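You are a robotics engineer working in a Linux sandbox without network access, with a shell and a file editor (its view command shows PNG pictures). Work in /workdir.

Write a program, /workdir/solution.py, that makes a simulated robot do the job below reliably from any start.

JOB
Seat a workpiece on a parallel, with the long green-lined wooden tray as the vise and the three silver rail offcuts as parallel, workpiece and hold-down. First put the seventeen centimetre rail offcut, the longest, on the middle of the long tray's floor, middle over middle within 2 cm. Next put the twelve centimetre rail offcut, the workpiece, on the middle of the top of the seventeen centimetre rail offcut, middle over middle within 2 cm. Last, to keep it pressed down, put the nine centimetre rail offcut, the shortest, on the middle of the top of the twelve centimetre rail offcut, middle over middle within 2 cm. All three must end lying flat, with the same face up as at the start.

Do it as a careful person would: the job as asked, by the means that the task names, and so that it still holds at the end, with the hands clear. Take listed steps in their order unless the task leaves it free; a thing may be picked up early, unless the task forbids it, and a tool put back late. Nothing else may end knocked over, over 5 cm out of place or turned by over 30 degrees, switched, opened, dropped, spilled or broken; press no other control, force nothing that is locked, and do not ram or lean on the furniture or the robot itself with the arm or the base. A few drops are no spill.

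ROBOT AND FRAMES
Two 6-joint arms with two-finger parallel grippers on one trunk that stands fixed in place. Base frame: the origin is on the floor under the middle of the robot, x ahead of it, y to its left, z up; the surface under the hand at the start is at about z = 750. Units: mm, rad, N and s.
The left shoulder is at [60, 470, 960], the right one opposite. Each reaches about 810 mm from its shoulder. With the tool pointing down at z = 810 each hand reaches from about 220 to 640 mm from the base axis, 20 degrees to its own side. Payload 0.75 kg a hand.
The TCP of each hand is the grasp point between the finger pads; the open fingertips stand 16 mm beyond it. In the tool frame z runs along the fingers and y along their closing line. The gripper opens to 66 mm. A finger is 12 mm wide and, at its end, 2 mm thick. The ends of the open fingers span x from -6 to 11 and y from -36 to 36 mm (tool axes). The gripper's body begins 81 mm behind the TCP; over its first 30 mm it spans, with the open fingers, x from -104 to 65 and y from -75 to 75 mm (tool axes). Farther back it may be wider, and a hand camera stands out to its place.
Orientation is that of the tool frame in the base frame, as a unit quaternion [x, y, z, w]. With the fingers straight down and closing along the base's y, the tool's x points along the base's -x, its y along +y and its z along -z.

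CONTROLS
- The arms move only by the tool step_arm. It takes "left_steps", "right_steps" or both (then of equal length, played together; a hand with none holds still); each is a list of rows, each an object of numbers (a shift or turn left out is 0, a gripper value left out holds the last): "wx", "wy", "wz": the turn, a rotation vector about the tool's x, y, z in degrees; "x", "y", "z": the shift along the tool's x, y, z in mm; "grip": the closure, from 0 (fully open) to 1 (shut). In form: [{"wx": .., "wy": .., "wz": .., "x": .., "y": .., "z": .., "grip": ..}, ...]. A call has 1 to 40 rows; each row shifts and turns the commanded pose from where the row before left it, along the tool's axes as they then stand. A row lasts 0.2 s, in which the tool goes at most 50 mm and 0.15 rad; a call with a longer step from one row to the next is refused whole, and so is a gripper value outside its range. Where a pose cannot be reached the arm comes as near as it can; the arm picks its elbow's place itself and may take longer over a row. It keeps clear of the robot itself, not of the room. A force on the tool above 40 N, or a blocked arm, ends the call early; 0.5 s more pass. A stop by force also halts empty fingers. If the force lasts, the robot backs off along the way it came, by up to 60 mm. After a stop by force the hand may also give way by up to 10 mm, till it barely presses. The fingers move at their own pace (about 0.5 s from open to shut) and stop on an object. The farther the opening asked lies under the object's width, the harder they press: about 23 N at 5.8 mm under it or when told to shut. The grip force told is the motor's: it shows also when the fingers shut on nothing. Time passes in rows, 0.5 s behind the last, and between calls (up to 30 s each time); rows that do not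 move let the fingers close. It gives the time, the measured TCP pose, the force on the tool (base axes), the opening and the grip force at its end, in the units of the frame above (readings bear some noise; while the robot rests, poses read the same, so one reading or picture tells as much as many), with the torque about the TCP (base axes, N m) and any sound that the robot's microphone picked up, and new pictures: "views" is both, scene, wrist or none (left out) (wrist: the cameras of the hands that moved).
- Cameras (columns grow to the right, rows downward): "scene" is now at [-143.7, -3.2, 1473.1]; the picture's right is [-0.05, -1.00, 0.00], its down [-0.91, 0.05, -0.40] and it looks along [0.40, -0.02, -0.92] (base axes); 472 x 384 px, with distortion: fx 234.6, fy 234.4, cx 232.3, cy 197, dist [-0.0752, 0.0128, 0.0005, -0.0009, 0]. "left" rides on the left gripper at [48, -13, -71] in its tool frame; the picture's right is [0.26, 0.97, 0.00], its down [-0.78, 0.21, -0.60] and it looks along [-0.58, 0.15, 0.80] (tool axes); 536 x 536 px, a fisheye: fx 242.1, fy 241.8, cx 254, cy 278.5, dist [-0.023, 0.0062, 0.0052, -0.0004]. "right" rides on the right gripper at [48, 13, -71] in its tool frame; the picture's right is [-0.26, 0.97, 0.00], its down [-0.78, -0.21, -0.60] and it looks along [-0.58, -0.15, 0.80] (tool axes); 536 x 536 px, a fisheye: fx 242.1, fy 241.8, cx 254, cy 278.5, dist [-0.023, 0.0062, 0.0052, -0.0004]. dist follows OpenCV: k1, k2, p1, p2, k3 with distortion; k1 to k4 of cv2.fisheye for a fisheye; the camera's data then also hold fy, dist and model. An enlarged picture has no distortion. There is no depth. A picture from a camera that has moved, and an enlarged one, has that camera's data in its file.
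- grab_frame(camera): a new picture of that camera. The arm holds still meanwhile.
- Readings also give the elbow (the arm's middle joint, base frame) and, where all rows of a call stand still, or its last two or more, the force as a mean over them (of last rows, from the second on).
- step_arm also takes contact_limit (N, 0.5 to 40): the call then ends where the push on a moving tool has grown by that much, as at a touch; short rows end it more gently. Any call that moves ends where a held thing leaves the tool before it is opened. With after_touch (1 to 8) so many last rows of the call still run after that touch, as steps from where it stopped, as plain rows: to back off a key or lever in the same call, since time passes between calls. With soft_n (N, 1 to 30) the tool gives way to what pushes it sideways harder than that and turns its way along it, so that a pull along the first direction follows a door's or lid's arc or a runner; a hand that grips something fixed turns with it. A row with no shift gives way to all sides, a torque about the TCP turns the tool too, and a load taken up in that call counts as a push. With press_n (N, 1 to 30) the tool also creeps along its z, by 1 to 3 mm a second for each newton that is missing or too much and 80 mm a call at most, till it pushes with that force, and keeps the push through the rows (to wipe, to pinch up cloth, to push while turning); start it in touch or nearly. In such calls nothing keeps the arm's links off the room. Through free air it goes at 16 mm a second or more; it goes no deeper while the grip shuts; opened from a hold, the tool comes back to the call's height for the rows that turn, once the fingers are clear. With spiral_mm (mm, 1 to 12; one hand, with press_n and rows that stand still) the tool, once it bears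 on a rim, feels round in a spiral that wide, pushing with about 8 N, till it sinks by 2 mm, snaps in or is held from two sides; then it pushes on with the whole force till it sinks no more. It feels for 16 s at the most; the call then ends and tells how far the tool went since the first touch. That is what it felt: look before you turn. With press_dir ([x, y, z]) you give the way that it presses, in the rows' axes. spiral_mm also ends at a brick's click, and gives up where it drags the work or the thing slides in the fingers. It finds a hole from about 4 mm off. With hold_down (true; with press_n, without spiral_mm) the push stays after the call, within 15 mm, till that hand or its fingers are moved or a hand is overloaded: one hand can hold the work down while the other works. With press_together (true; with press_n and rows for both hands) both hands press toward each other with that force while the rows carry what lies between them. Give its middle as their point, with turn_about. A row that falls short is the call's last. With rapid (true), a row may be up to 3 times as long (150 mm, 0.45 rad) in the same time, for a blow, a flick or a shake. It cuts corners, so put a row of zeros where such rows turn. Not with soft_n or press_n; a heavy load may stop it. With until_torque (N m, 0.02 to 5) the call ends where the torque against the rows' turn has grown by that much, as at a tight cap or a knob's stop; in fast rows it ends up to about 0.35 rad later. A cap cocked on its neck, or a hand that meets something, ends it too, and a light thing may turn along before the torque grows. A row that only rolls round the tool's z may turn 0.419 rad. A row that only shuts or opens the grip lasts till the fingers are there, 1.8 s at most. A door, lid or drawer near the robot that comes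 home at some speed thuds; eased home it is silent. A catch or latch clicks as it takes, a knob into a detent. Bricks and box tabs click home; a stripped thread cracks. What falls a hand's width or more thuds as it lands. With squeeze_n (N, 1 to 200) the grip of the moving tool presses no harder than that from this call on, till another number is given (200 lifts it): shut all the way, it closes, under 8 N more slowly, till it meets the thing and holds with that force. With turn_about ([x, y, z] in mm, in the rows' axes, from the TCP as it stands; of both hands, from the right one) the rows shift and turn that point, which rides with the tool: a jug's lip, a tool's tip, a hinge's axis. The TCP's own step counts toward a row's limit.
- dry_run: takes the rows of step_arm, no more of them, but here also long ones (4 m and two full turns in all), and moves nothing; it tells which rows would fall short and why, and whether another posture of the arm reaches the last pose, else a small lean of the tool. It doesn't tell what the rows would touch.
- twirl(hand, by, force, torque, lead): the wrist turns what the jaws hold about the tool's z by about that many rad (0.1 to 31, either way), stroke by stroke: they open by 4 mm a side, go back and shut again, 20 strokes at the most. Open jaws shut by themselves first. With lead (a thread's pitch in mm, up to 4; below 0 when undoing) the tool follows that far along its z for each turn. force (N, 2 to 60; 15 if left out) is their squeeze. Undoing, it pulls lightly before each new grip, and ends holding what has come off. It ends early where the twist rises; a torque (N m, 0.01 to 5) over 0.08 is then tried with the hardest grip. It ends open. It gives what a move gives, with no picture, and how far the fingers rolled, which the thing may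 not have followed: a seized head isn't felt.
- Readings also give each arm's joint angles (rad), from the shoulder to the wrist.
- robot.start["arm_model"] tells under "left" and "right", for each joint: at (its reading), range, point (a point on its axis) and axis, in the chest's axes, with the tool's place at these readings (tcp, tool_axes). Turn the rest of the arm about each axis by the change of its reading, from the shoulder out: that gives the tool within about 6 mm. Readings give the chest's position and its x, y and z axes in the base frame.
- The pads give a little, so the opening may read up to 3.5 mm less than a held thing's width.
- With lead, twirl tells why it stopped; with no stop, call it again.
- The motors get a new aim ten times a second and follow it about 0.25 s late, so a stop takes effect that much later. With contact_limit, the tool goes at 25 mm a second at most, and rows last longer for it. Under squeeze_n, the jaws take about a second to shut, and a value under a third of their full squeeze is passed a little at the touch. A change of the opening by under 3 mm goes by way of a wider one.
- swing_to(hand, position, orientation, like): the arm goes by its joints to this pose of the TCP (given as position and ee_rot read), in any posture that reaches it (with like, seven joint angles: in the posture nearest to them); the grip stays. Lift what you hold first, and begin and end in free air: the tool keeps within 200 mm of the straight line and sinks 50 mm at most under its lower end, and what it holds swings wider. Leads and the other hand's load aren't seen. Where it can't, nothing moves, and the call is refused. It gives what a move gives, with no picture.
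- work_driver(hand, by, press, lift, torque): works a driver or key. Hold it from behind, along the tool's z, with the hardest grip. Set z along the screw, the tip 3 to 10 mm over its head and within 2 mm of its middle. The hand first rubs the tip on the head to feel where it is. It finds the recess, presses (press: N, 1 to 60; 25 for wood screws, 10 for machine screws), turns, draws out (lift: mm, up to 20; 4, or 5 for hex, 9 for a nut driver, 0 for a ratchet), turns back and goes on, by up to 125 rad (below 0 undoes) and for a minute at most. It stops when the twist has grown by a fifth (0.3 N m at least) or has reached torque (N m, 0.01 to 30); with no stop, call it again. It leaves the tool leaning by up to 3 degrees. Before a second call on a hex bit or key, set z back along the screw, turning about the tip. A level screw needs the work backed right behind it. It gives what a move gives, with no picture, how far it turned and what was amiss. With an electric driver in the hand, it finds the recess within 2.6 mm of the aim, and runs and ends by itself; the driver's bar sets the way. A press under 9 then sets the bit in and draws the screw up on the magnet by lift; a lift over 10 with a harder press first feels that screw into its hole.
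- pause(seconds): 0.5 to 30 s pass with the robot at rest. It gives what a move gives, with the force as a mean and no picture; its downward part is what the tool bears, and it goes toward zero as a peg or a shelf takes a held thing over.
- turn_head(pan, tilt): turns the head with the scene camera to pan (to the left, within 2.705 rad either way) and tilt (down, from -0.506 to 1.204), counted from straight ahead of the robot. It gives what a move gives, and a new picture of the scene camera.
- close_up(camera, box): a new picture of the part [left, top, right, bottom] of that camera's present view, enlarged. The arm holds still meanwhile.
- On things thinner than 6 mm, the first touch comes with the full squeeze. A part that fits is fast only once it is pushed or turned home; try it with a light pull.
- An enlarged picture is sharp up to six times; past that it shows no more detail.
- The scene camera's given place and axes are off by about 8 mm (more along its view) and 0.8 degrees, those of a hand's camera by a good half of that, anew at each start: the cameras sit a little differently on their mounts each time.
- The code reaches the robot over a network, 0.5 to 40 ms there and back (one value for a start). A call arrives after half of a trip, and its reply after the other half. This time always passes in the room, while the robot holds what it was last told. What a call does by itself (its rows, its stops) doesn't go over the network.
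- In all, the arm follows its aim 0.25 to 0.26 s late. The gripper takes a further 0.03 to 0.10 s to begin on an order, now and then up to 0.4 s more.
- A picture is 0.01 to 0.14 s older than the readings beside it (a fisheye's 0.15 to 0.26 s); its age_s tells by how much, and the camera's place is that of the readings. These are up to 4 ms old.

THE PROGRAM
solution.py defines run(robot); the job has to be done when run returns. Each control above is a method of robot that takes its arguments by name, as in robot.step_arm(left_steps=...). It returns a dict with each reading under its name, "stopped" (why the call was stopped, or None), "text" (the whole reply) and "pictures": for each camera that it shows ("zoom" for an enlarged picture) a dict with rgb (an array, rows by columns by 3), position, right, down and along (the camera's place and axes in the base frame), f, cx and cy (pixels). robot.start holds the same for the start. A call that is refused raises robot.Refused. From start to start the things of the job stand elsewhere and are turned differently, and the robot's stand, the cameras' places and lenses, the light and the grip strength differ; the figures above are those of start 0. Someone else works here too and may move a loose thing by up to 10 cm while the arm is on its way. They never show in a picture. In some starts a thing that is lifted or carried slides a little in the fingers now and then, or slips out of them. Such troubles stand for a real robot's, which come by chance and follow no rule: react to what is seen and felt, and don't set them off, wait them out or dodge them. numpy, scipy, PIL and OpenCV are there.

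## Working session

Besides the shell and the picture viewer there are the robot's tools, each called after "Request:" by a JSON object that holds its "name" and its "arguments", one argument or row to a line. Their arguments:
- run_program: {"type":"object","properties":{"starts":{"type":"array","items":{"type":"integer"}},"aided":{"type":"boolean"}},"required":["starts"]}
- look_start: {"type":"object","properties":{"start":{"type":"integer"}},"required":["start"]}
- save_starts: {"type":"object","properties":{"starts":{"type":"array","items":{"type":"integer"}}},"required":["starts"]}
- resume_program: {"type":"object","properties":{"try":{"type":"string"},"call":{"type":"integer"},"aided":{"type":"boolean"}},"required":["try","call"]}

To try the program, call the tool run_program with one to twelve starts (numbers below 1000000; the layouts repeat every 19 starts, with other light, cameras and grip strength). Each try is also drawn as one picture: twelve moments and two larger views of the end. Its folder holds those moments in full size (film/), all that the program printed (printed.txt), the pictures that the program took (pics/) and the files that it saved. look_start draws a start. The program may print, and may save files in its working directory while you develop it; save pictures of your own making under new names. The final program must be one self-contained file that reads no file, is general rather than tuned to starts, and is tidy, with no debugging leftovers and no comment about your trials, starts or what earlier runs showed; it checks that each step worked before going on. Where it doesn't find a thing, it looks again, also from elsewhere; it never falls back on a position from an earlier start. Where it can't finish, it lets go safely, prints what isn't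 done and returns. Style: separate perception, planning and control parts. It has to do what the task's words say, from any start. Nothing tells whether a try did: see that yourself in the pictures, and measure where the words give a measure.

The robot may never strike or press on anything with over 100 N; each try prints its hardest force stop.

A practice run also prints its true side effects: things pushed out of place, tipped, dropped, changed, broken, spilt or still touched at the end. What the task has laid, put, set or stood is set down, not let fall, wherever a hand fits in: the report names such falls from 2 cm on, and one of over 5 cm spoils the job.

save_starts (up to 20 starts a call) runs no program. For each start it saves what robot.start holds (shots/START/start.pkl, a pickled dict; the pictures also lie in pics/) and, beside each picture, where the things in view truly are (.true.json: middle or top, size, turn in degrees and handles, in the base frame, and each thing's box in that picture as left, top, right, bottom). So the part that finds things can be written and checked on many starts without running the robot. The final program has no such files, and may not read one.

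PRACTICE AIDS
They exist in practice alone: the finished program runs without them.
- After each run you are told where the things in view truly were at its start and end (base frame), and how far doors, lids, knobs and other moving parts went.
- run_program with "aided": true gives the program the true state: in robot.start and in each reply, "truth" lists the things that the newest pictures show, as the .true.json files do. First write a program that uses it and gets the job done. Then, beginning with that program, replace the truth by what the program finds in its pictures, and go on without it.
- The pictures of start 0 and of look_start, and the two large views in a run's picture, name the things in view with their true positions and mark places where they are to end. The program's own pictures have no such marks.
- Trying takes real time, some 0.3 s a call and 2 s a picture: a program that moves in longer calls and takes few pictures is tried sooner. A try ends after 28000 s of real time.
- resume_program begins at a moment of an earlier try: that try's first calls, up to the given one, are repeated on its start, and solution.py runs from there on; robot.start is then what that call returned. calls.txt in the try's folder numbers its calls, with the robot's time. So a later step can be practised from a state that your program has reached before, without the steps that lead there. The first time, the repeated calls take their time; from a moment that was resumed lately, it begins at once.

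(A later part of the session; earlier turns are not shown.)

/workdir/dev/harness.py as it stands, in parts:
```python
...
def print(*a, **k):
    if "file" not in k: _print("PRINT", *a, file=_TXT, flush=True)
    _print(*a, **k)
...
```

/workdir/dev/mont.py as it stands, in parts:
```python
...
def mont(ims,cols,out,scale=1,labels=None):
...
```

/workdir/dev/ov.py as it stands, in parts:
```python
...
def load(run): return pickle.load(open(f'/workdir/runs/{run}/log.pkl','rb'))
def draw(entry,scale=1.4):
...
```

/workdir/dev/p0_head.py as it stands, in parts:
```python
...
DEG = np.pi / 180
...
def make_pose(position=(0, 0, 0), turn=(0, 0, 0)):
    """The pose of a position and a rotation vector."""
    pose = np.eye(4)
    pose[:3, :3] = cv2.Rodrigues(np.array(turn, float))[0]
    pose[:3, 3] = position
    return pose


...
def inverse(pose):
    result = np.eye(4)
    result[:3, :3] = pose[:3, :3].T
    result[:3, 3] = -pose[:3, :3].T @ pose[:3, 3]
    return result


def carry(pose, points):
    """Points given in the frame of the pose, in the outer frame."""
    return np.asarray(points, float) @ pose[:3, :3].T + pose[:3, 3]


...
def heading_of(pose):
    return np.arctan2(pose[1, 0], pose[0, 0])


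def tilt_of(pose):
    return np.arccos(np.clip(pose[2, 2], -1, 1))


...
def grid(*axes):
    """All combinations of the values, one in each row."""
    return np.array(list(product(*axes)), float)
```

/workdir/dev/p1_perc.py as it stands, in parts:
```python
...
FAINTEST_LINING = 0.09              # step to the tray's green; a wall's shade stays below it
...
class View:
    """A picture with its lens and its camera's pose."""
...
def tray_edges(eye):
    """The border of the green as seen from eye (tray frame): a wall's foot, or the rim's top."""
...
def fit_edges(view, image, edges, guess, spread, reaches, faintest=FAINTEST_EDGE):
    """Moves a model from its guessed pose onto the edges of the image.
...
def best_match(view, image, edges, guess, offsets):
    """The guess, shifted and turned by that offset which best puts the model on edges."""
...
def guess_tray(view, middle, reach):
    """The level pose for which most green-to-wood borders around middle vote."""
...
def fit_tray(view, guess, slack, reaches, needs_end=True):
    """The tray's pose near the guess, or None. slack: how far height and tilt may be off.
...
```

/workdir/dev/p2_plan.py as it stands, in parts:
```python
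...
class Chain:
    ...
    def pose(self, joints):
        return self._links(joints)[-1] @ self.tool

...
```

```bash
cd /workdir; cat dev/harness.py; grep -v '^   [cd]' runs/052_start70/trace.txt | cut -c1-170 | sed -n 1,140p
```

```text
# ---- dev harness (not part of the final program)
import pickle, time, traceback, sys
np.set_printoptions(precision=1, suppress=True, linewidth=200)
_LOG = []; _T = {}; _TXT = open("trace.txt", "w")
def _p(*a): print(*a, file=_TXT, flush=True)
class _Spy:
    def __init__(self, robot):
        self._r = robot; self.start = robot.start; self.Refused = robot.Refused; self.n = 0; self.t = 0
    def __getattr__(self, name):
        def call(**k):
            r = getattr(self._r, name)(**k); self.n += 1; self.t = r.get("t", self.t)
            for t in r.get("truth", []):
                if "centre" in t: _T[t["name"].split()[0]] = t
            for sd in ("left", "right"):
                if sd + "_wrist_force" in r: _S[sd] = float(np.linalg.norm(r[sd + "_wrist_force"]))
                _S["grip" + sd] = r.get(sd + "_finger_force")
            if r.get("stopped"): _p("   STOPPED", name, r["stopped"][:70], r["left_position"], r["right_position"])
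            if name == "dry_run": _p("   dry", r["text"][:110].replace("\n", " "))
            return r
        return call
_NM = {170: "seventeen", 120: "twelve", 90: "nine"}
def _f(P): return "None" if P is None else f"{P[:3,3]} h{np.degrees(heading_of(P)):.1f} p{np.degrees(np.arcsin(P[2,0])):.1f}"
def _tr(n):
    t = _T.get(n); return f"true {t['centre']} {t.get('yaw')}" + (f" TILT{t['tilt']}" if t.get("tilt") else "") if t else ""
def _wrap(owner, name, after):
    f = owner[name] if isinstance(owner, dict) else getattr(owner, name)
    def g(*a, **k):
        r = f(*a, **k); after(r, *a, **k); return r
    if isinstance(owner, dict): owner[name] = g
    else: setattr(owner, name, g)
_G = globals(); _S = {}
_vi = View.__init__
def _vinit(self, picture):
    _vi(self, picture); self.picture = picture; self.no = len(_LOG); _LOG.append(dict(picture=picture, uses=[]))
View.__init__ = _vinit
def _use(view, kind, **k): _LOG[view.no]["uses"].append(dict(kind=kind, pose=view.pose.copy(), clear=np.packbits(view.clear > 0), truth=dict(_T), **k))
_wrap(_G, "fit_edges", lambda r, *a, **k: _S.update(fit=r, fits=_S.get("fits", [])[-2:] + [r]))
def _sup():
    f = _S["fit"]; return " ".join(f"{k[0:2]}{f.support[k]:.2f}/{f.shown[k]:.1f}" for k in ("side", "slot", "front", "back"))
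def _a_track(r, view, guess, length, play):
    _S["fit"] = next((f for f in _S["fits"][-3:] if f.pose is r), _S["fits"][-2])
    _use(view, "track", guess=guess, length=length, held=play is GRIPPED, result=r, fit=_S["fit"].pose)
    _p(f"  #{view.no} track{'H' if play is GRIPPED else 'L' if play is LYING else 'S'} {length}", _f(r), "d", None if r is None else (inverse(guess) @ r)[:3, 3], _sup(), _tr(_NM[length]))
_wrap(_G, "track_rail", _a_track)
def _a_find(r, view, middle, reach, tops, lengths, slopes):
    _use(view, "find", middle=middle, reach=reach, tops=tops, lengths=lengths, result=r)
    _p(f"  #{view.no} find", lengths, "; ".join(f"{l} {_f(p)} {_tr(_NM[l])}" for l, p in r.items()))
_wrap(_G, "find_rails", _a_find)
def _a_tray(r, view, guess, *a, **k):
    _use(view, "tray", guess=guess, result=r)
    _S["ts"] = " ".join(f"{n[0:2]}{_S['fit'].support[n]:.2f}/{_S['fit'].shown[n]:.2f}" for n in ("side", "end"))
    if r is None or not view.fisheye: _p(f"  #{view.no} tray", _f(r), _S["ts"], _tr("capture"))
_wrap(_G, "fit_tray", _a_tray)
_wrap(Arm, "true_up", lambda r, arm, view, tray: _p(f"  #{view.no} tray", _f(r), "tilt", np.degrees(turn_between(np.eye(4), arm.tilt))[:2], f"rise {arm.rise:.1f}", _S["ts"], _tr("capture")))
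def _a_miss(r, view, rail, length):
    _use(view, "track", guess=rail, length=length, held=False, result=None if r else rail, fit=_S["fit"].pose, stub=True)
    _p(f"  #{view.no} stub {length} missing {r}", "d", (inverse(rail) @ _S["fit"].pose)[:3, 3], _sup(), f"len {_S['fit'].shown['side'] * length:.0f}")
_wrap(_G, "is_missing", _a_miss)
_wrap(_G, "see_fingers", lambda r, view, tool, w: _p(f"  #{view.no} fingers", None if r is None else (inverse(tool) @ r)[:3, 3]))
def _a_follow(r, arm, path, free=True):
    _p(f"   c{arm.robot.n} t{arm.robot.t:.0f} {arm.side[0]} at", arm.hand[:3, 3], "err", arm.reading[:3, 3] - arm.chain.pose(path[-1])[:3, 3], "dq", np.round((arm.joints - path[-1]) * 1000).astype(int), "fr", np.round(arm.friction.values[1:3].ravel() * 1000).astype(int), f"w{arm.width} el{arm.joints[2]:.2f} F{_S[arm.side]:.0f}", "" if free else "feel")
_wrap(Arm, "_follow", _a_follow)
_FR = []
_ff = Arm._follow
def _follow2(arm, path, free=True):
    b, a0 = arm.joints.copy(), arm.aim.copy(); _, way = arm.friction.aims(b, arm.aim, path); _ff(arm, path, free)
    _FR.append(dict(side=arm.side, before=b, aim0=a0, path=np.array(path), way=way, aim=arm.aim.copy(), q=arm.joints.copy(), free=free, held=arm.held is not None, n=arm.robot.n))
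Arm._follow = _follow2
_wrap(Arm, "jaws", lambda r, arm, w: _p(f"   c{arm.robot.n} {arm.side[0]} jaws {w} -> {arm.width} N{_S.get('grip' + arm.side)} at", arm.hand[:3, 3]))
_wrap(Arm, "relax", lambda r, arm, lead=None: _p(f"   c{arm.robot.n} {arm.side[0]} relax at", arm.hand[:3, 3]))
if hasattr(Arm, "ease_grip"): _wrap(Arm, "ease_grip", lambda r, arm: _p(f"  ease {arm.width} N{_S.get('grip' + arm.side)}"))
_wrap(Job, "see_held", lambda r, job, arm: _p("     held", _f(arm.held @ DOWN)))
def _a_plan(r, job, aside):
    p = r[0] if isinstance(r, tuple) else r
    s = f"PLAN {job.length} {p.arm.side} pitch {np.degrees(p.pitch):.0f} lean {np.degrees(p.lean):.0f} {_f(p.start)} -> {_f(p.goal)}"
    _p(s); _S.setdefault("plans", []).append(f"{job.length}{p.arm.side[0]}{np.degrees(p.pitch):.0f}" + (f"L{np.degrees(p.lean):.0f}" if p.lean else "" if p.to_seat else "relay"))
_wrap(Job, "choose_plan", _a_plan)
for _n in ("advance", "leave"):
    def _mk(f):
        def g(job):
            try: return f(job)
            except (Trouble, job.robot.Refused): raise
            except Exception: _print("CRASH", traceback.format_exc()[-600:]); _p(traceback.format_exc()); raise
        return g
    setattr(Job, _n, _mk(getattr(Job, _n)))
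_print = print
def print(*a, **k):
    if "file" not in k: _print("PRINT", *a, file=_TXT, flush=True)
    _print(*a, **k)
_run = run
def run(robot):
    spy = _Spy(robot); t0 = time.time()
    try: _run(spy)
    except Exception: _print(traceback.format_exc()[-1500:]); _p(traceback.format_exc())
    _print(" ".join(_S.get("plans", [])), *(f"TILT {n} {t['tilt']}" for n, t in _T.items() if n in _NM.values() and t.get("tilt", 0) > 3), f"calls {spy.n} pics {len(_LOG)} t {spy.t:.0f} real {time.time()-t0:.0f}")
    pickle.dump(_LOG, open("log.pkl", "wb")); pickle.dump(_FR, open("fr.pkl", "wb"))
  #1 tray [437.4  25.9 745. ] h94.5 p0.1 si1.00/1.00 en1.00/1.00 true [435.0, 20.0, 758.0] -176.0
  #1 find [170, 120, 90] 170 [339.8 -68.6 754.1] h90.4 p0.0 true [336.0, -73.0, 763.0] 0.0; 120 [ 313.2 -206.3  753.5] h0.8 p-0.2 true [307.0, -211.0, 763.0] -90.0
  #2 find [90] 
  #3 find [90] 90 [407.8 354.3 758.3] h0.6 p-0.0 true [412.0, 352.0, 763.0] -90.0
  #4 fingers [-0.2 -0.1  0.7]
  #4 tray [435.7  20.4 755. ] h98.9 p0.0 tilt [-0.2 -1. ] rise 1.5 si1.00/1.00 en1.00/0.89 true [435.0, 20.0, 758.0] -176.0
  #5 find [170] 170 [337.8 -71.8 761.9] h94.9 p-0.4 true [336.0, -73.0, 763.0] 0.0
PLAN 170 left pitch 15 lean 0 [337.8 -71.8 762.5] h-85.1 p0.0 -> [435.7  20.4 767.5] h-81.1 p0.0
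  #6 find [170] 
  #6 trackL 170 None d None si0.80/1.0 sl0.80/1.0 fr0.12/1.0 ba0.00/0.0 true [339.0, -12.0, 763.0] 0.0
PRINT Setback: the rail is not seen under the hand.
  #8 find [170, 120, 90] 170 [341.6  -7.5 754.9] h90.3 p0.0 true [339.0, -12.0, 763.0] 0.0; 120 [ 313.2 -206.3  753.4] h0.8 p-0.2 true [307.0, -211.0, 763.0] -90.0
  #9 find [90] 
  #10 find [90] 90 [408.3 354.6 757.7] h0.6 p-0.0 true [412.0, 352.0, 763.0] -90.0
  #11 fingers [-0.4 -0.1  0.6]
  #11 tray [437.2  21.  755. ] h98.9 p0.0 tilt [-0.  -1.4] rise 1.9 si1.00/1.00 en1.00/0.94 true [435.0, 20.0, 758.0] -176.0
  #12 find [170] 170 [340.8  -9.3 762.3] h95.0 p0.2 true [339.0, -12.0, 763.0] 0.0
PLAN 170 left pitch 10 lean 0 [340.8  -9.3 762.5] h-85.0 p0.0 -> [437.2  21.  767.5] h-81.1 p0.0
  #13 find [170] 170 [340.7 -11.4 761.8] h94.9 p0.3 true [339.0, -12.0, 763.0] 0.0
  #14 find [170] 170 [340.3 -11.7 762.1] h94.8 p0.3 true [339.0, -12.0, 763.0] 0.0
  #15 find [170] 
  #15 trackH 170 [340.  -11.8 762.5] h-85.1 p-0.4 d [ 0.1 -0.3  0.3] si1.00/0.9 sl1.00/1.0 fr1.00/1.0 ba0.00/0.0 true [339.0, -12.0, 763.0] 0.0
  #16 trackH 170 [342.1 -11.9 802.3] h-85.0 p-0.2 d [ 0.   0.7 -1.1] si0.98/0.6 sl0.92/1.0 fr1.00/0.8 ba0.00/0.0 true [341.0, -12.0, 804.0] 0.0
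     held [ 5.   0.7 10.6] h0.2 p-10.1
  #17 trackH 170 [427.8  66.2 801.8] h-81.4 p-0.1 d [0. 0. 0.] si1.00/0.6 sl0.99/1.0 fr1.00/0.8 ba0.00/0.0 true [427.0, 66.0, 803.0] 4.0
     held [ 5.   0.7 10.6] h0.2 p-10.1
  #17 tray [440.4  20.8 755. ] h98.9 p0.0 tilt [-0.7 -1.9] rise 0.9 si1.00/0.45 en1.00/0.30 true [435.0, 20.0, 758.0] -176.0
  #18 trackH 170 [439.1  19.3 778.5] h-81.0 p-0.9 d [ 0.1 -0.5  1.2] si0.98/0.5 sl1.00/1.0 fr1.00/0.8 ba0.00/0.0 true [438.0, 19.0, 780.0] 4.0 TILT1
     held [4.7 0.2 9.5] h-0.2 p-11.1
  #18 tray [436.3  20.2 755. ] h98.8 p0.0 tilt [-0.7 -1.9] rise 1.3 si1.00/0.44 en1.00/0.08 true [435.0, 20.0, 758.0] -176.0
  #19 trackH 170 [435.9  20.7 779.3] h-81.3 p-0.4 d [ 0.1 -0.1  0.4] si0.98/0.5 sl1.00/1.0 fr1.00/0.9 ba0.00/0.0 true [435.0, 21.0, 780.0] 4.0 TILT1
     held [4.5 0.2 9.2] h-0.3 p-11.2
  #19 tray [436.3  20.2 755. ] h98.8 p0.0 tilt [-0.7 -2. ] rise 1.3 si1.00/0.44 en1.00/0.09 true [435.0, 20.0, 758.0] -176.0
  #20 tray [437.4  18.9 755. ] h98.8 p0.0 tilt [-0.8 -1.6] rise 1.3 si1.00/0.84 en1.00/0.78 true [435.0, 20.0, 758.0] -176.0
  #20 trackS 170 [440.7  20.4 767.2] h99.4 p-0.0 d [ 1.  -3.5 -0.3] si1.00/1.0 sl1.00/1.0 fr1.00/1.0 ba1.00/1.0 true [439.0, 21.0, 768.0] 4.0
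  #21 fingers [  7.1   5.4 -11.6]
  #21 tray [428.   29.6 755. ] h91.8 p0.0 tilt [-1.2  2.1] rise -9.1 si1.00/1.00 en1.00/0.80 true [435.0, 20.0, 758.0] -176.0
  #22 find [120] 120 [ 302.2 -202.7  761.6] h-1.4 p2.4 true [307.0, -211.0, 763.0] -90.0
PLAN 120 right pitch 20 lean 0 [ 302.2 -202.7  762.5] h178.6 p0.0 -> [431.5  30.8 792.5] h92.4 p0.0
  #23 find [120] 120 [ 316.1 -210.9  753.1] h-1.6 p1.8 true [307.0, -211.0, 763.0] -90.0
  #24 find [120] 120 [ 316.  -211.3  752.5] h-1.6 p1.8 true [307.0, -211.0, 763.0] -90.0
  #25 find [120] 120 [ 315.  -210.7  752.9] h-1.3 p2.1 true [307.0, -211.0, 763.0] -90.0
  #26 find [120] 
  #26 trackH 120 [ 314.2 -210.3  754.5] h178.7 p-2.7 d [ 0.8 -0.4  1.6] si0.98/0.9 sl0.81/1.0 fr0.88/1.0 ba0.75/1.0 true [307.0, -211.0, 763.0] -90.0
  #27 trackH 120 [ 313.  -206.7  800.4] h178.7 p-1.5 d [ 0.5 -0.9 -0.5] si0.80/0.6 sl0.86/1.0 fr1.00/1.0 ba1.00/1.0 true [306.0, -208.0, 809.0] -90.0
     held [ 2.7 -0.9  8.2] h0.3 p-21.3
  #28 trackH 120 [433.9 -44.3 817.9] h92.6 p-0.9 d [-2.   0.4  0.4] si0.93/0.5 sl0.89/1.0 fr0.38/1.0 ba1.00/1.0 true [441.0, -42.0, 821.0] -175.0 TILT3
     held [ 4.4 -0.5  7.1] h0.2 p-22.1
  #28 tray None si0.97/0.22 en0.00/0.14 true [435.0, 20.0, 758.0] -176.0
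  #29 trackH 120 None d None si0.45/0.5 sl0.80/1.0 fr0.75/1.0 ba0.00/0.0 true [442.0, -62.0, 828.0] -175.0 TILT3
PRINT Setback: the rail does not sit in the fingers as it should.
  #30 fingers [-1.2  0.2  2. ]
  #30 tray [435.7  21.4 755. ] h98.9 p0.0 tilt [-0.2 -1. ] rise 1.9 si1.00/1.00 en1.00/0.83 true [435.0, 20.0, 758.0] -176.0
  #30 trackS 170 [439.2  22.7 767.4] h99.5 p0.0 d [ 0.7 -3.6 -0.1] si1.00/1.0 sl1.00/1.0 fr1.00/1.0 ba1.00/1.0 true [439.0, 21.0, 768.0] 4.0
  #31 fingers [  6.8   4.9 -11.1]
  #31 tray [422.7  28.6 755. ] h92.1 p0.0 tilt [-1.5  3.2] rise -10.4 si1.00/1.00 en1.00/0.84 true [435.0, 20.0, 758.0] -176.0
  #32 find [120] 120 [ 298.7 -200.7  761.9] h-2.2 p2.0 true [307.0, -208.0, 763.0] -91.0
PLAN 120 right pitch 20 lean 0 [ 298.7 -200.7  762.5] h177.8 p0.0 -> [426.3  29.5 792.5] h92.7 p0.0
  #33 find [120] 120 [ 314.9 -208.9  752.4] h177.8 p-0.5 true [307.0, -208.0, 763.0] -91.0
  #34 find [120] 120 [ 315.5 -209.1  751.9] h177.8 p-0.8 true [307.0, -208.0, 763.0] -91.0
  #35 find [120] 120 [ 313.9 -208.2  752.3] h-2.0 p0.0 true [307.0, -208.0, 763.0] -91.0
  #36 find [120] 
  #36 trackH 120 [ 314.1 -207.7  753.1] h178.0 p-1.2 d [-0.1 -0.5  0.8] si1.00/0.9 sl0.98/1.0 fr1.00/1.0 ba0.88/1.0 true [307.0, -208.0, 763.0] -91.0
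  #37 trackH 120 [ 312.9 -208.6  802. ] h178.4 p-0.8 d [ 0.5 -0.3 -0.1] si0.81/0.5 sl0.90/1.0 fr1.00/1.0 ba1.00/1.0 true [306.0, -210.0, 812.0] -90.0
     held [ 3.  -0.3  9.6] h0.3 p-21.1
  #38 trackH 120 [428.5 -47.5 813.6] h92.9 p-0.9 d [-1.4 -0.  -0.1] si0.97/0.5 sl0.88/1.0 fr0.00/1.0 ba1.00/1.0 true [435.0, -46.0, 819.0] -174.0 TILT2
     held [ 4.3 -0.3  9.2] h0.4 p-21.6
  #38 tray None si1.00/0.42 en0.00/0.14 true [435.0, 20.0, 758.0] -176.0
  #39 trackH 120 [430.3 -67.2 823.7] h92.8 p-0.6 d [-0.4 -0.  -0. ] si0.84/0.6 sl0.88/1.0 fr0.00/1.0 ba1.00/1.0 true [437.0, -64.0, 829.0] -175.0 TILT2
     held [ 4.6 -0.3  9.1] h0.4 p-22.0
  #39 tray None si0.00/0.18 en0.00/0.16 true [435.0, 20.0, 758.0] -176.0
PRINT Setback: the tray is not where it was.
  #41 tray [437.2  25.8 745.4] h94.5 p0.1 si1.00/1.00 en1.00/1.00 true [435.0, 20.0, 758.0] -176.0
  #41 find [120, 90] 120 [ 312.7 -202.   755. ] h0.0 p-0.1 true [307.0, -207.0, 763.0] -91.0
  #42 find [90] 
  #43 find [90] 90 [407.7 354.3 758.4] h0.6 p-0.0 true [412.0, 352.0, 763.0] -90.0
  #44 fingers [-1.2  0.4  2.8]
  #44 tray [433.6  21.7 755. ] h98.8 p0.0 tilt [ 0.2 -1.9] rise 1.1 si1.00/0.87 en1.00/0.50 true [435.0, 20.0, 758.0] -176.0
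  #44 trackS 170 [437.   22.8 767.1] h99.3 p0.0 d [ 0.5 -3.5 -0.4] si1.00/1.0 sl1.00/1.0 fr1.00/0.5 ba1.00/1.0 true [439.0, 21.0, 768.0] 4.0
  #45 fingers [  6.6   5.1 -11. ]
  #45 tray [425.7  29.1 755. ] h91.8 p0.0 tilt [-1.4  2.6] rise -9.7 si1.00/1.00 en1.00/0.80 true [435.0, 20.0, 758.0] -176.0
  #46 find [120] 120 [ 298.9 -198.6  767.2] h-2.2 p-1.7 true [307.0, -207.0, 763.0] -91.0
PLAN 120 right pitch 20 lean 0 [ 298.9 -198.6  767.2] h177.8 p0.0 -> [429.2  29.7 792.5] h92.4 p0.0
  #47 find [120] 120 [ 316.3 -207.4  752.9] h177.7 p-1.2 true [307.0, -207.0, 763.0] -91.0
  #48 find [120] 120 [ 316.1 -207.3  752.2] h-2.4 p1.4 true [307.0, -207.0, 763.0] -91.0
  #49 find [120] 
  #49 trackL 120 [ 314.6 -206.8  752.7] h177.9 p-1.0 d [ 1.5 -0.5  0.5] si0.88/1.0 sl0.97/1.0 fr1.00/1.0 ba1.00/1.0 true [307.0, -207.0, 763.0] -91.0
  #50 find [120] 
  #50 trackH 120 [ 314.3 -206.3  753.9] h177.9 p-2.1 d [ 0.3 -0.5  1.3] si1.00/0.9 sl0.91/1.0 fr1.00/1.0 ba1.00/1.0 true [307.0, -207.0, 763.0] -91.0
  #51 trackH 120 [ 314.3 -207.6  801.4] h177.9 p-1.1 d [ 0.2 -0.6 -0. ] si0.84/0.5 sl0.88/1.0 fr1.00/1.0 ba1.00/1.0 true [307.0, -209.0, 810.0] -90.0 TILT1
     held [ 1.8 -0.6  7.6] h0.1 p-21.4
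  #52 trackH 120 [430.2 -43.  815.9] h92.3 p0.1 d [0. 0. 0.] si0.90/0.5 sl0.86/1.0 fr1.00/1.0 ba0.62/1.0 true [437.0, -42.0, 820.0] -175.0 TILT3
     held [ 1.8 -0.6  7.6] h0.1 p-21.4
  #52 tray None si1.00/0.42 en0.00/0.12 true [435.0, 20.0, 758.0] -176.0
  #53 trackH 120 [432.7 -68.  824. ] h92.8 p0.0 d [-1.3  0.3  0.3] si0.71/0.5 sl0.86/1.0 fr0.75/1.0 ba1.00/1.0 true [439.0, -66.0, 828.0] -175.0 TILT2
     held [ 2.9 -0.3  6.9] h-0.1 p-21.2
  #53 tray None si0.89/0.19 en0.00/0.12 true [435.0, 20.0, 758.0] -176.0
PRINT Setback: the tray is not where it was.
  #55 tray [437.2  25.9 745.3] h94.4 p0.1 si1.00/1.00 en1.00/1.00 true [435.0, 20.0, 758.0] -176.0
  #55 find [120, 90] 120 [ 313.8 -201.1  753.9] h-0.6 p-0.1 true [308.0, -206.0, 763.0] -91.0
  #56 find [90] 
  #57 find [90] 90 [408.2 354.5 757.9] h0.6 p-0.0 true [412.0, 352.0, 763.0] -90.0
  #58 fingers [-1.1  0.   2.5]
  #58 tray [433.2  21.8 755. ] h98.8 p0.0 tilt [ 0.3 -1.8] rise 1.1 si1.00/0.88 en1.00/0.50 true [435.0, 20.0, 758.0] -176.0
  #58 trackS 170 [436.7  22.7 767.1] h99.3 p0.0 d [ 0.3 -3.6 -0.4] si1.00/1.0 sl1.00/1.0 fr1.00/0.8 ba1.00/1.0 true [439.0, 21.0, 768.0] 4.0
  #59 fingers [  6.8   4.9 -11.2]
  #59 tray [424.4  28.9 755. ] h91.9 p0.0 tilt [-1.3  2.9] rise -10.0 si1.00/1.00 en1.00/0.77 true [435.0, 20.0, 758.0] -176.0
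  #60 find [120] 120 [ 298.7 -196.8  766.7] h177.0 p2.3 true [308.0, -206.0, 763.0] -91.0
PLAN 120 right pitch 20 lean 0 [ 298.7 -196.8  766.7] h177.0 p0.0 -> [428.   29.4 792.5] h92.4 p0.0
  #61 find [120] 120 [ 316.4 -206.   752.7] h177.0 p-0.8 true [308.0, -206.0, 763.0] -91.0
  #62 find [120] 120 [ 316.2 -206.1  752.3] h177.0 p-1.0 true [308.0, -206.0, 763.0] -91.0
  #63 find [120] 
  #63 trackL 120 [ 315.3 -205.7  752.2] h177.2 p-0.9 d [ 0.9 -0.4 -0. ] si0.86/1.0 sl0.98/1.0 fr0.88/1.0 ba1.00/1.0 true [308.0, -206.0, 763.0] -91.0
  #64 find [120] 120 [ 315.2 -205.2  753.7] h-2.8 p1.6 true [308.0, -206.0, 763.0] -91.0
  #65 trackH 120 [ 312.8 -206.9  801.9] h176.6 p-0.5 d [ 0.3 -0.2 -0.7] si0.77/0.5 sl0.90/1.0 fr1.00/1.0 ba1.00/1.0 true [306.0, -208.0, 812.0] -92.0
     held [ 2.7 -0.2  9. ] h0.1 p-20.9
  #66 trackH 120 [431.3 -44.4 817.2] h92.8 p-0.3 d [-2.7 -0.   1. ] si0.97/0.5 sl0.86/1.0 fr1.00/1.0 ba1.00/1.0 true [438.0, -41.0, 821.0] -175.0 TILT2
     held [ 4.9 -0.2  7.2] h-0.1 p-21.3
  #66 tray None si0.76/0.31 en0.00/0.14 true [435.0, 20.0, 758.0] -176.0
  #67 trackH 120 [432.  -69.1 822.6] h92.1 p-1.5 d [ 1.3 -0.3 -1.2] si0.80/0.5 sl0.88/1.0 fr0.00/1.0 ba1.00/1.0 true [439.0, -66.0, 828.0] -175.0 TILT2
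     held [ 4.1 -0.4  8.8] h0.2 p-22.5
  #67 tray None si0.55/0.31 en0.00/0.12 true [435.0, 20.0, 758.0] -176.0
PRINT Setback: the tray is not where it was.
  #69 tray [437.2  25.8 745.3] h94.4 p0.1 si1.00/1.00 en1.00/1.00 true [435.0, 20.0, 758.0] -176.0
  #69 find [120, 90] 120 [ 314.3 -198.7  754.7] h-1.0 p-0.1 true [309.0, -204.0, 763.0] -92.0
  #70 find [90] 
  #71 find [90] 90 [408.3 354.5 757.8] h0.6 p-0.0 true [412.0, 352.0, 763.0] -90.0
  #72 fingers [-1.   0.1  2.4]
  #72 tray [437.4  21.8 755. ] h98.9 p0.0 tilt [-0.  -1.3] rise 1.8 si1.00/1.00 en1.00/1.00 true [435.0, 20.0, 758.0] -176.0
  #72 trackS 170 [440.7  23.  767.6] h99.2 p-0.0 d [ 0.7 -3.5  0.1] si1.00/1.0 sl1.00/1.0 fr1.00/1.0 ba1.00/1.0 true [439.0, 21.0, 768.0] 4.0
  #73 fingers [  6.9   4.9 -10.7]
  #73 tray [423.5  28.6 755. ] h92.1 p0.0 tilt [-1.3  2.8] rise -10.2 si1.00/1.00 en1.00/0.89 true [435.0, 20.0, 758.0] -176.0
  #74 find [120] 120 [ 303.  -195.7  762.6] h176.5 p-0.9 true [309.0, -204.0, 763.0] -92.0
PLAN 120 right pitch 20 lean 0 [ 303.  -195.7  762.6] h176.5 p0.0 -> [426.9  29.4 792.5] h92.4 p0.0
  #75 find [120] 120 [ 317.5 -203.7  752.3] h176.6 p-1.0 true [309.0, -204.0, 763.0] -92.0
  #76 find [120] 120 [ 317.3 -204.1  751.6] h176.7 p-1.1 true [309.0, -204.0, 763.0] -92.0
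  #77 find [120] 
  #77 trackL 120 [ 316.4 -203.8  752. ] h176.8 p-0.9 d [ 0.9 -0.2  0.4] si0.86/1.0 sl0.98/1.0 fr0.25/1.0 ba1.00/1.0 true [309.0, -204.0, 763.0] -92.0
  #78 find [120] 
  #78 trackH 120 [ 315.9 -202.9  753.3] h176.8 p-1.9 d [ 0.6 -0.9  1.2] si1.00/0.9 sl0.84/1.0 fr1.00/1.0 ba0.75/1.0 true [309.0, -204.0, 763.0] -92.0
```

```bash
cd /workdir; cat > dev/t28.py <<'EOF'
import sys; sys.path.insert(0,'/workdir/dev')
from ov import *
np.set_printoptions(precision=1,suppress=True,linewidth=200)
L=load('052_start70')
f=lambda P:'None' if P is None else f"{P[:3,3]} h{np.degrees(heading_of(P)):.1f} t{np.degrees(tilt_of(P)):.1f}"
slack=8,3*DEG
for n,e in enumerate(L):
    us=[u for u in e['uses'] if u['kind']=='tray']
    if not us or e['picture'].get('model')!='fisheye' or us[0]['result'] is not None: continue
    v=View(e['picture']); u=us[0]; v.pose=u['pose']; v.clear=np.unpackbits(u['clear'])[:v.light.size].reshape(v.light.shape).astype(np.float32)
    g=u['guess']
    gt=guess_tray(v,g[:2,3],240)
    edges=tray_edges(carry(inverse(g),v.pose[:3,3]))
    m=best_match(v,v.green-v.red,edges,g,grid(np.arange(-30,31,2),np.arange(-20,21,2),[0],[0],[0],np.linspace(-6,6,5)*DEG))
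    print(n,'guess',f(g),'| vote',f(gt),'| match',f(m),'->',f(fit_tray(v,m,slack,(10,6,3,2))),'| wide',f(fit_tray(v,g,slack,(25,15,10,6,3,2))))
    print('     shifted',[ (s,f(fit_tray(v,g@make_pose((s,0,0)),slack,(10,6,3,2)))) for s in (-30,-15,15,30)])
    if n>110: break
EOF
python dev/t28.py
```

```text
28 guess [428.   29.6 755. ] h91.8 t0.0 | vote None | match [436.5  13.9 755. ] h88.8 t0.0 -> [434.7  16.3 755.1] h91.0 t0.5 | wide [434.5  16.1 754.8] h91.0 t0.5
     shifted [(-30, 'None'), (-15, '[434.5  16.1 754.8] h91.1 t0.6'), (15, 'None'), (30, 'None')]
38 guess [422.7  28.6 755. ] h92.1 t0.0 | vote None | match [431.2  14.9 755. ] h92.1 t0.0 -> [431.1  15.3 750. ] h91.5 t1.5 | wide [431.1  15.3 750. ] h91.5 t1.5
     shifted [(-30, 'None'), (-15, '[431.1  15.3 750. ] h91.5 t1.5'), (15, 'None'), (30, 'None')]
39 guess [422.7  28.6 755. ] h92.1 t0.0 | vote None | match [431.3  12.9 755. ] h92.1 t0.0 -> [432.5  12.8 749.7] h91.5 t1.7 | wide None
     shifted [(-30, 'None'), (-15, 'None'), (15, 'None'), (30, 'None')]
52 guess [425.7  29.1 755. ] h91.8 t0.0 | vote None | match [432.1  15.3 755. ] h91.8 t0.0 -> [432.1  15.4 750.8] h91.4 t1.4 | wide [432.1  15.4 750.8] h91.4 t1.4
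     shifted [(-30, 'None'), (-15, '[432.1  15.3 750.8] h91.4 t1.4'), (15, 'None'), (30, 'None')]
53 guess [425.7  29.1 755. ] h91.8 t0.0 | vote None | match [438.2  11.4 755. ] h88.8 t0.0 -> [435.5  12.5 755.1] h91.0 t0.5 | wide None
     shifted [(-30, 'None'), (-15, '[435.4  12.6 754.7] h91.0 t0.6'), (15, 'None'), (30, 'None')]
66 guess [424.4  28.9 755. ] h91.9 t0.0 | vote None | match [430.8  17.1 755. ] h91.9 t0.0 -> None | wide None
     shifted [(-30, 'None'), (-15, 'None'), (15, 'None'), (30, 'None')]
67 guess [424.4  28.9 755. ] h91.9 t0.0 | vote None | match [437.   11.3 755. ] h88.9 t0.0 -> None | wide None
     shifted [(-30, 'None'), (-15, 'None'), (15, 'None'), (30, 'None')]
80 guess [423.5  28.6 755. ] h92.1 t0.0 | vote None | match [434.1  12.9 755. ] h89.1 t0.0 -> [431.5  15.5 750.4] h91.5 t1.3 | wide [431.5  15.5 750.4] h91.5 t1.3
     shifted [(-30, 'None'), (-15, '[431.5  15.5 750.4] h91.5 t1.3'), (15, 'None'), (30, 'None')]
81 guess [423.5  28.6 755. ] h92.1 t0.0 | vote None | match [438.1  11.1 755. ] h89.1 t0.0 -> [434.8  12.8 755.1] h91.0 t0.4 | wide [434.5  12.9 754.5] h91.0 t0.5
     shifted [(-30, 'None'), (-15, '[434.6  12.9 754.7] h91.0 t0.5'), (15, 'None'), (30, 'None')]
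94 guess [423.4  28.2 755. ] h92.2 t0.0 | vote None | match [431.8  16.5 755. ] h92.2 t0.0 -> [431.6  15.8 750.8] h91.3 t0.8 | wide [431.6  15.8 750.8] h91.2 t0.8
     shifted [(-30, 'None'), (-15, '[431.6  15.7 750.7] h91.3 t0.9'), (15, 'None'), (30, 'None')]
95 guess [423.4  28.2 755. ] h92.2 t0.0 | vote None | match [436.   10.6 755. ] h89.2 t0.0 -> [434.9  12.6 755.1] h91.0 t0.5 | wide [434.6  12.7 754.5] h91.0 t0.5
     shifted [(-30, 'None'), (-15, '[434.7  12.6 754.7] h91.0 t0.6'), (15, 'None'), (30, 'None')]
108 guess [422.3  28.4 755. ] h92.1 t0.0 | vote None | match [430.7  16.7 755. ] h92.1 t0.0 -> [430.8  16.2 750.4] h91.5 t1.3 | wide [430.8  16.2 750.3] h91.6 t1.3
     shifted [(-30, 'None'), (-15, '[430.9  16.6 750.4] h91.5 t1.3'), (15, 'None'), (30, 'None')]
109 guess [422.3  28.4 755. ] h92.1 t0.0 | vote None | match [432.9  12.7 755. ] h92.1 t0.0 -> None | wide None
     shifted [(-30, 'None'), (-15, 'None'), (15, 'None'), (30, 'None')]
122 guess [423.6  28.6 755. ] h92.1 t0.0 | vote None | match [436.2  15.1 755. ] h89.1 t0.0 -> None | wide None
     shifted [(-30, 'None'), (-15, 'None'), (15, 'None'), (30, 'None')]
```

```bash
cd /workdir; cat > dev/t29.py <<'EOF'
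import sys; sys.path.insert(0,'/workdir/dev')
from ov import *
np.set_printoptions(precision=1,suppress=True,linewidth=200)
L=load('052_start70')
f=lambda P:'None' if P is None else f"{P[:3,3]} h{np.degrees(heading_of(P)):.1f} t{np.degrees(tilt_of(P)):.1f}"
slack=8,3*DEG; ims=[]
for n in (66,67,109,122):
    e=L[n]
    us=[u for u in e['uses'] if u['kind']=='tray']
    v=View(e['picture']); u=us[0]; v.pose=u['pose']; v.clear=np.unpackbits(u['clear'])[:v.light.size].reshape(v.light.shape).astype(np.float32)
    g=u['guess']
    edges=tray_edges(carry(inverse(g),v.pose[:3,3]))
    m=best_match(v,v.green-v.red,edges,g,grid(np.arange(-30,31,2),np.arange(-20,21,2),[0],[0],[0],np.linspace(-6,6,5)*DEG))
    edges=tray_edges(carry(inverse(m),v.pose[:3,3]))
    fit=fit_edges(v,v.green-v.red,edges,m,(30,30,8,3*DEG,3*DEG,10*DEG),(10,6,3,2),FAINTEST_LINING)
    print(n,f(m),f(fit.pose),fit.support,fit.shown)
    u['result']=fit.pose; ims.append(draw(e))
mont(ims,2,'/workdir/dev/m0.png',1,(66,67,109,122))
EOF
python dev/t29.py
```

```text
66 [430.8  17.1 755. ] h91.9 t0.0 [433.2  16.1 754.9] h91.2 t0.8 {'end': np.float64(1.0), 'side': np.float64(0.5)} {'end': np.float64(0.140625), 'side': np.float64(0.4722222222222222)}
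67 [437.   11.3 755. ] h88.9 t0.0 [435.1  12.6 755.1] h90.9 t0.4 {'end': np.float64(1.0), 'side': np.float64(0.5178571428571429)} {'end': np.float64(0.125), 'side': np.float64(0.3888888888888889)}
109 [432.9  12.7 755. ] h92.1 t0.0 [434.7  12.7 755. ] h91.0 t0.6 {'end': np.float64(1.0), 'side': np.float64(0.5)} {'end': np.float64(0.125), 'side': np.float64(0.4027777777777778)}
122 [436.2  15.1 755. ] h89.1 t0.0 [433.6  16.1 755.1] h91.1 t0.3 {'end': np.float64(1.0), 'side': np.float64(0.5074626865671642)} {'end': np.float64(0.125), 'side': np.float64(0.4652777777777778)}
```

View /workdir/dev/m0.png

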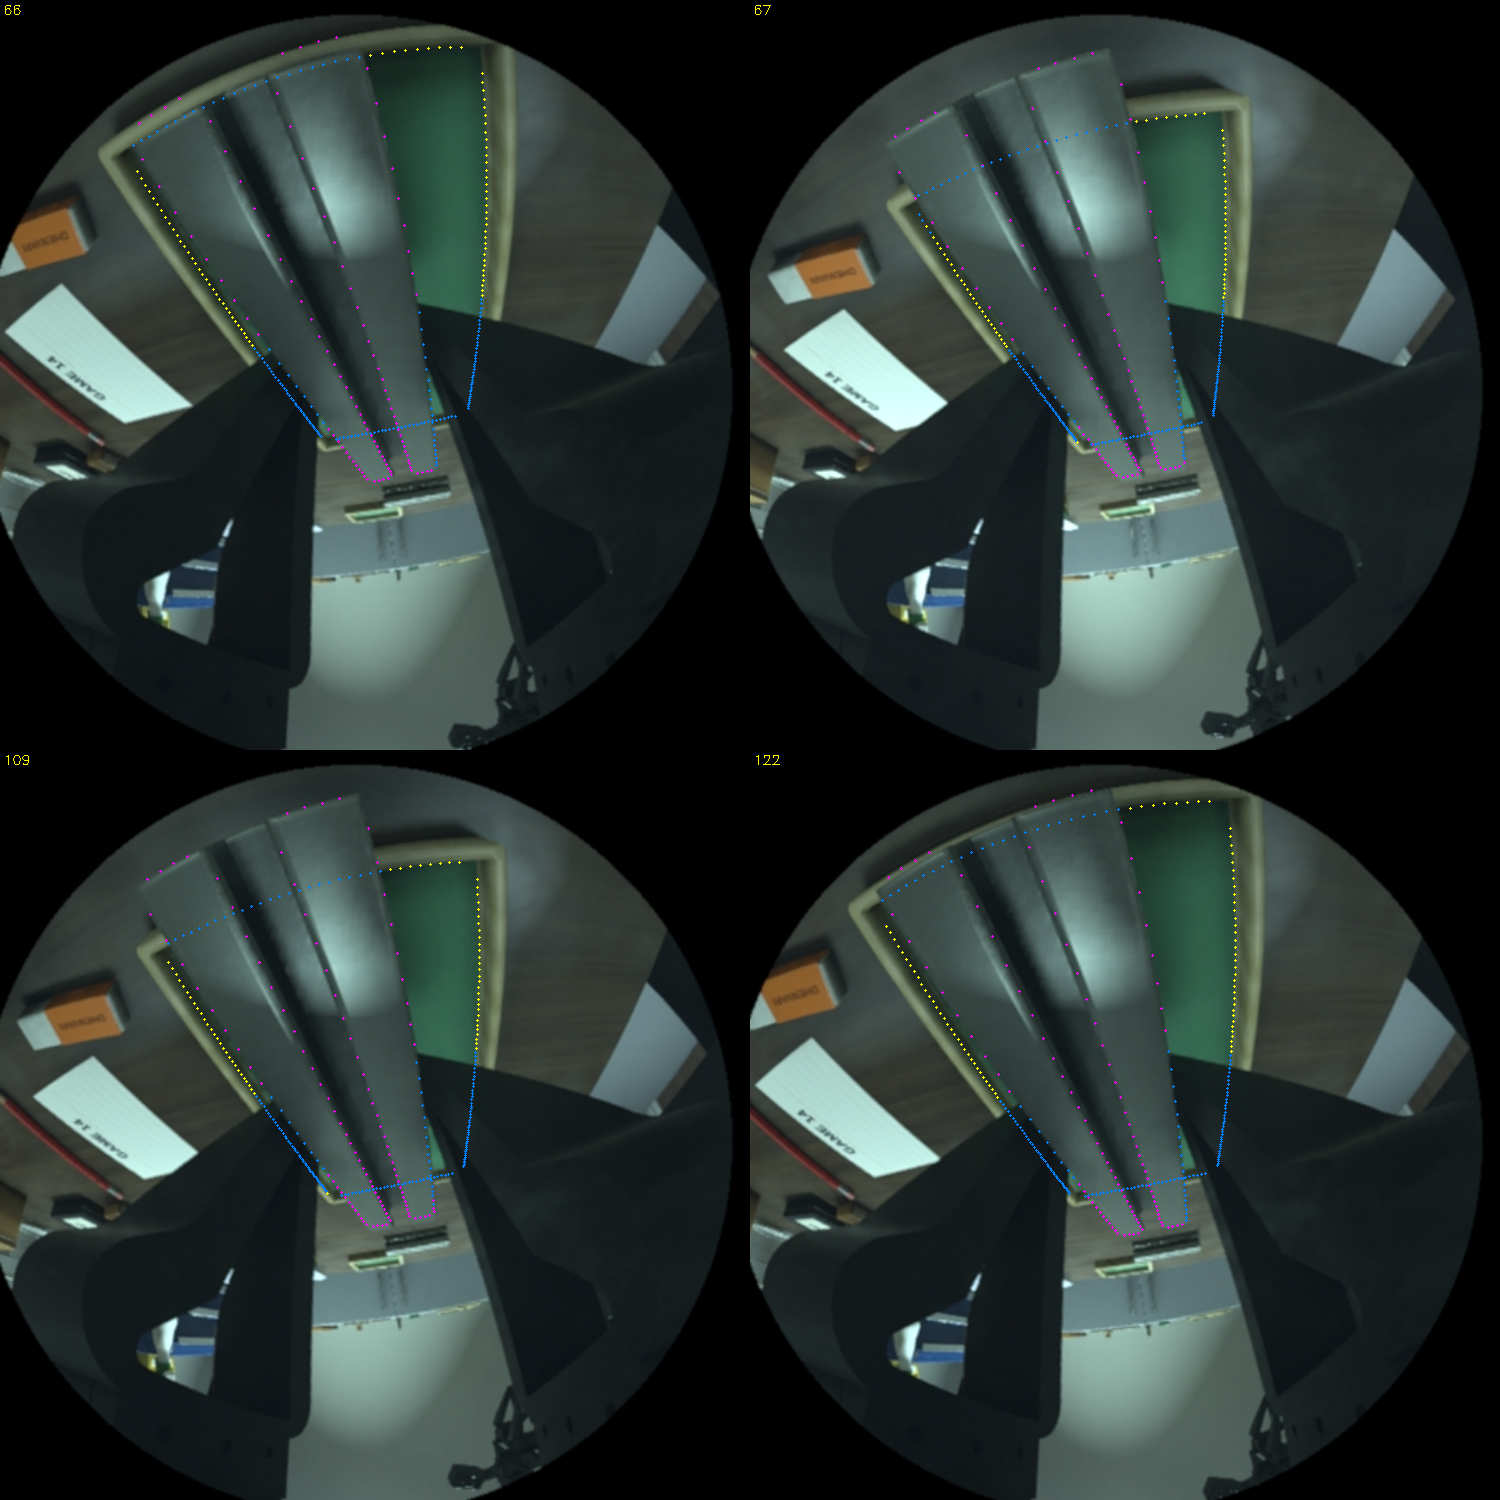

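```bash
cd /workdir; ls runs | sed 's/_start.*//' | uniq -c | awk '{printf "%s:%s ", $2,$1}'; echo; ls runs/*/log.pkl | sed 's/_start.*//' | uniq -c | awk '{printf "%s:%s ", $2,$1}'; echo; for r in 033 034 043 044 052; do echo == $r; grep -H 'tray None' runs/${r}_*/trace.txt 2>/dev/null | grep -v 052_start70 | cut -c6-100 | head -40; done; nproc; cat dev/ed.py
```

```text
002:1 003:1 004:1 005:10 006:1 007:1 008:1 009:2 010:1 011:3 012:5 013:6 014:7 015:1 016:1 017:6 018:8 019:6 020:6 021:1 022:6 023:2 024:12 025:12 026:1 027:1 028:1 029:1 030:1 031:1 032:1 033:12 034:12 035:1 036:1 037:1 038:1 039:1 040:1 041:1 042:1 043:12 044:12 045:12 046:1 047:1 048:1 049:1 050:1 051:1 052:8 
runs/002:1 runs/003:1 runs/004:1 runs/005:10 runs/006:1 runs/007:1 runs/008:1 runs/009:2 runs/011:3 runs/012:5 runs/013:6 runs/014:7 runs/017:6 runs/018:8 runs/019:6 runs/020:6 runs/022:6 runs/024:12 runs/025:12 runs/032:1 runs/033:12 runs/035:1 runs/040:1 runs/041:1 runs/042:1 runs/043:12 runs/044:12 runs/052:8 
== 033
033_start13/trace.txt:  #15 tray None si0.93/1.00 en0.00/1.00 true [435.0, 20.0, 758.0] -176.0
033_start13/trace.txt:  #23 tray None si0.92/1.00 en0.00/0.94 true [435.0, 20.0, 758.0] -176.0
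033_start13/trace.txt:  #30 tray None si1.00/0.49 en0.00/0.22 true [435.0, 20.0, 758.0] -176.0
033_start13/trace.txt:  #30 tray None si1.00/0.49 en0.00/0.22 true [435.0, 20.0, 758.0] -176.0
033_start15/trace.txt:  #4 tray None si0.00/1.00 en0.00/0.89 true [379.0, 26.0, 758.0] -7.0
033_start21/trace.txt:  #4 tray None si0.00/1.00 en0.84/1.00 true [491.0, -25.0, 758.0] -2.0
033_start21/trace.txt:  #37 tray None si0.00/1.00 en0.97/1.00 true [491.0, -25.0, 758.0] -2.0
033_start21/trace.txt:  #57 tray None si0.55/0.46 en0.83/0.38 true [491.0, -25.0, 758.0] -2.0
033_start21/trace.txt:  #57 tray None si0.54/0.45 en0.88/0.39 true [491.0, -25.0, 758.0] -2.0
033_start21/trace.txt:  #58 tray None si0.30/0.39 en0.00/0.00 true [491.0, -25.0, 758.0] -2.0
033_start21/trace.txt:  #63 tray None si0.00/1.00 en0.81/1.00 true [492.0, -25.0, 758.0] -2.0
033_start21/trace.txt:  #96 tray None si0.01/1.00 en0.81/1.00 true [493.0, -23.0, 758.0] -3.0
033_start22/trace.txt:  #4 tray None si0.89/1.00 en0.00/0.84 true [376.0, -114.0, 758.0] -6.0
033_start39/trace.txt:  #4 tray None si0.98/1.00 en0.00/0.81 true [333.0, -27.0, 758.0] -180.0
033_start39/trace.txt:  #19 tray None si0.00/1.00 en0.00/0.84 true [333.0, -27.0, 758.0] -180.0
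033_start39/trace.txt:  #35 tray None si0.00/1.00 en0.00/0.89 true [333.0, -27.0, 758.0] -180.0
033_start39/trace.txt:  #41 tray None si0.00/0.97 en0.00/0.50 true [333.0, -27.0, 758.0] -180.0
033_start39/trace.txt:  #42 tray None si0.00/1.00 en0.81/0.81 true [333.0, -27.0, 758.0] -180.0
033_start41/trace.txt:  #4 tray None si0.95/1.00 en0.00/0.83 true [376.0, -114.0, 758.0] -6.0
033_start41/trace.txt:  #25 tray None si0.00/0.51 en0.82/0.17 true [376.0, -114.0, 758.0] -6.0
033_start41/trace.txt:  #25 tray None si0.00/0.51 en0.82/0.17 true [376.0, -114.0, 758.0] -6.0
033_start45/trace.txt:  #4 tray None si0.00/1.00 en0.92/1.00 true [422.0, 9.0, 758.0] 178.0
033_start45/trace.txt:  #14 tray None si0.99/1.00 en0.00/0.98 true [422.0, 9.0, 758.0] 178.0
033_start45/trace.txt:  #30 tray None si0.97/1.00 en0.00/1.00 true [422.0, 9.0, 758.0] 178.0
== 034
== 043
043_start64/trace.txt:  #4 tray None si0.00/1.00 en0.98/1.00 true [422.0, 9.0, 758.0] 178.0
043_start64/trace.txt:  #20 tray None si0.99/1.00 en0.00/1.00 true [422.0, 9.0, 758.0] 178.0
043_start65/trace.txt:  #4 tray None si0.98/0.99 en0.00/0.86 true [353.0, -62.0, 758.0] -174.0
043_start66/trace.txt:  #4 tray None si0.94/0.98 en0.00/0.95 true [444.0, -42.0, 758.0] -1.0
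043_start68/trace.txt:  #4 tray None si0.00/0.99 en0.02/0.77 true [368.0, -45.0, 758.0] -163.0
043_start69/trace.txt:  #44 tray None si0.00/0.00 en0.00/0.00 true [434.0, -44.0, 758.0] -175.0
043_start69/trace.txt:  #49 tray None si0.00/0.00 en0.00/0.00 true [434.0, -44.0, 758.0] -175.0
043_start71/trace.txt:  #4 tray None si0.95/1.00 en0.00/0.89 true [400.0, 37.0, 758.0] 176.0
043_start71/trace.txt:  #29 tray None si0.97/0.99 en0.00/0.86 true [400.0, 37.0, 758.0] 176.0
043_start73/trace.txt:  #31 tray None si0.97/0.99 en0.00/0.95 true [330.0, -50.0, 758.0] 0.0
== 044
044_start75/trace.txt:  #4 tray None si0.00/1.00 en0.00/0.95 true [530.0, 50.0, 758.0] 0.0
044_start75/trace.txt:  #14 tray None si0.00/1.00 en0.97/1.00 true [530.0, 50.0, 758.0] 0.0
044_start75/trace.txt:  #45 tray None si0.00/0.39 en0.87/0.72 true [530.0, 50.0, 758.0] 0.0
044_start75/trace.txt:  #45 tray None si0.00/0.39 en0.87/0.72 true [530.0, 50.0, 758.0] 0.0
044_start78/trace.txt:  #4 tray None si0.94/0.99 en0.00/1.00 true [491.0, -25.0, 758.0] -2.0
044_start79/trace.txt:  #35 tray None si0.99/1.00 en0.00/0.81 true [376.0, -114.0, 758.0] -6.0
044_start80/trace.txt:  #4 tray None si0.00/1.00 en0.95/0.89 true [380.0, -50.0, 758.0] 0.0
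044_start80/trace.txt:  #36 tray None si0.97/1.00 en0.00/0.83 true [380.0, -50.0, 758.0] 0.0
044_start81/trace.txt:  #4 tray None si0.99/1.00 en0.00/0.80 true [380.0, -8.0, 758.0] -176.0
044_start83/trace.txt:  #4 tray None si0.00/1.00 en0.94/0.97 true [422.0, 9.0, 758.0] 178.0
044_start83/trace.txt:  #22 tray None si0.93/1.00 en0.00/1.00 true [422.0, 9.0, 758.0] 178.0
== 052
052_start104/trace.txt:  #4 tray None si0.96/1.00 en0.00/1.00 true [444.0, -42.0, 758.0] -1.0
052_start104/trace.txt:  #17 tray None si0.99/0.99 en0.00/0.97 true [444.0, -42.0, 758.0] -1.0
052_start68/trace.txt:  #4 tray None si0.00/1.00 en0.00/0.83 true [368.0, -45.0, 758.0] -163.0
052_start75/trace.txt:  #4 tray None si0.00/1.00 en0.00/0.97 true [530.0, 50.0, 758.0] 0.0
052_start75/trace.txt:  #14 tray None si0.00/1.00 en0.95/1.00 true [530.0, 50.0, 758.0] 0.0
052_start75/trace.txt:  #33 tray None si0.00/0.40 en0.87/0.73 true [530.0, 50.0, 758.0] 0.0
052_start75/trace.txt:  #33 tray None si0.00/0.40 en0.87/0.73 true [530.0, 50.0, 758.0] 0.0
052_start78/trace.txt:  #4 tray None si0.94/1.00 en0.00/1.00 true [491.0, -25.0, 758.0] -2.0
052_start78/trace.txt:  #40 tray None si1.00/0.95 en0.45/0.45 true [491.0, -25.0, 758.0] -2.0
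052_start78/trace.txt:  #40 tray None si1.00/0.95 en0.45/0.45 true [491.0, -25.0, 758.0] -2.0
052_start78/trace.txt:  #45 tray None si0.96/0.94 en0.00/0.98 true [491.0, -25.0, 758.0] -2.0
2
def sub(path, a, b):
    path='/workdir/dev/'+{'h':'p0_head','p':'p1_perc','l':'p2_plan','c':'p3_ctrl'}.get(path,path)+'.py'
    s=open(path).read(); assert s.count(a)==1,(s.count(a),a); open(path,'w').write(s.replace(a,b))
```

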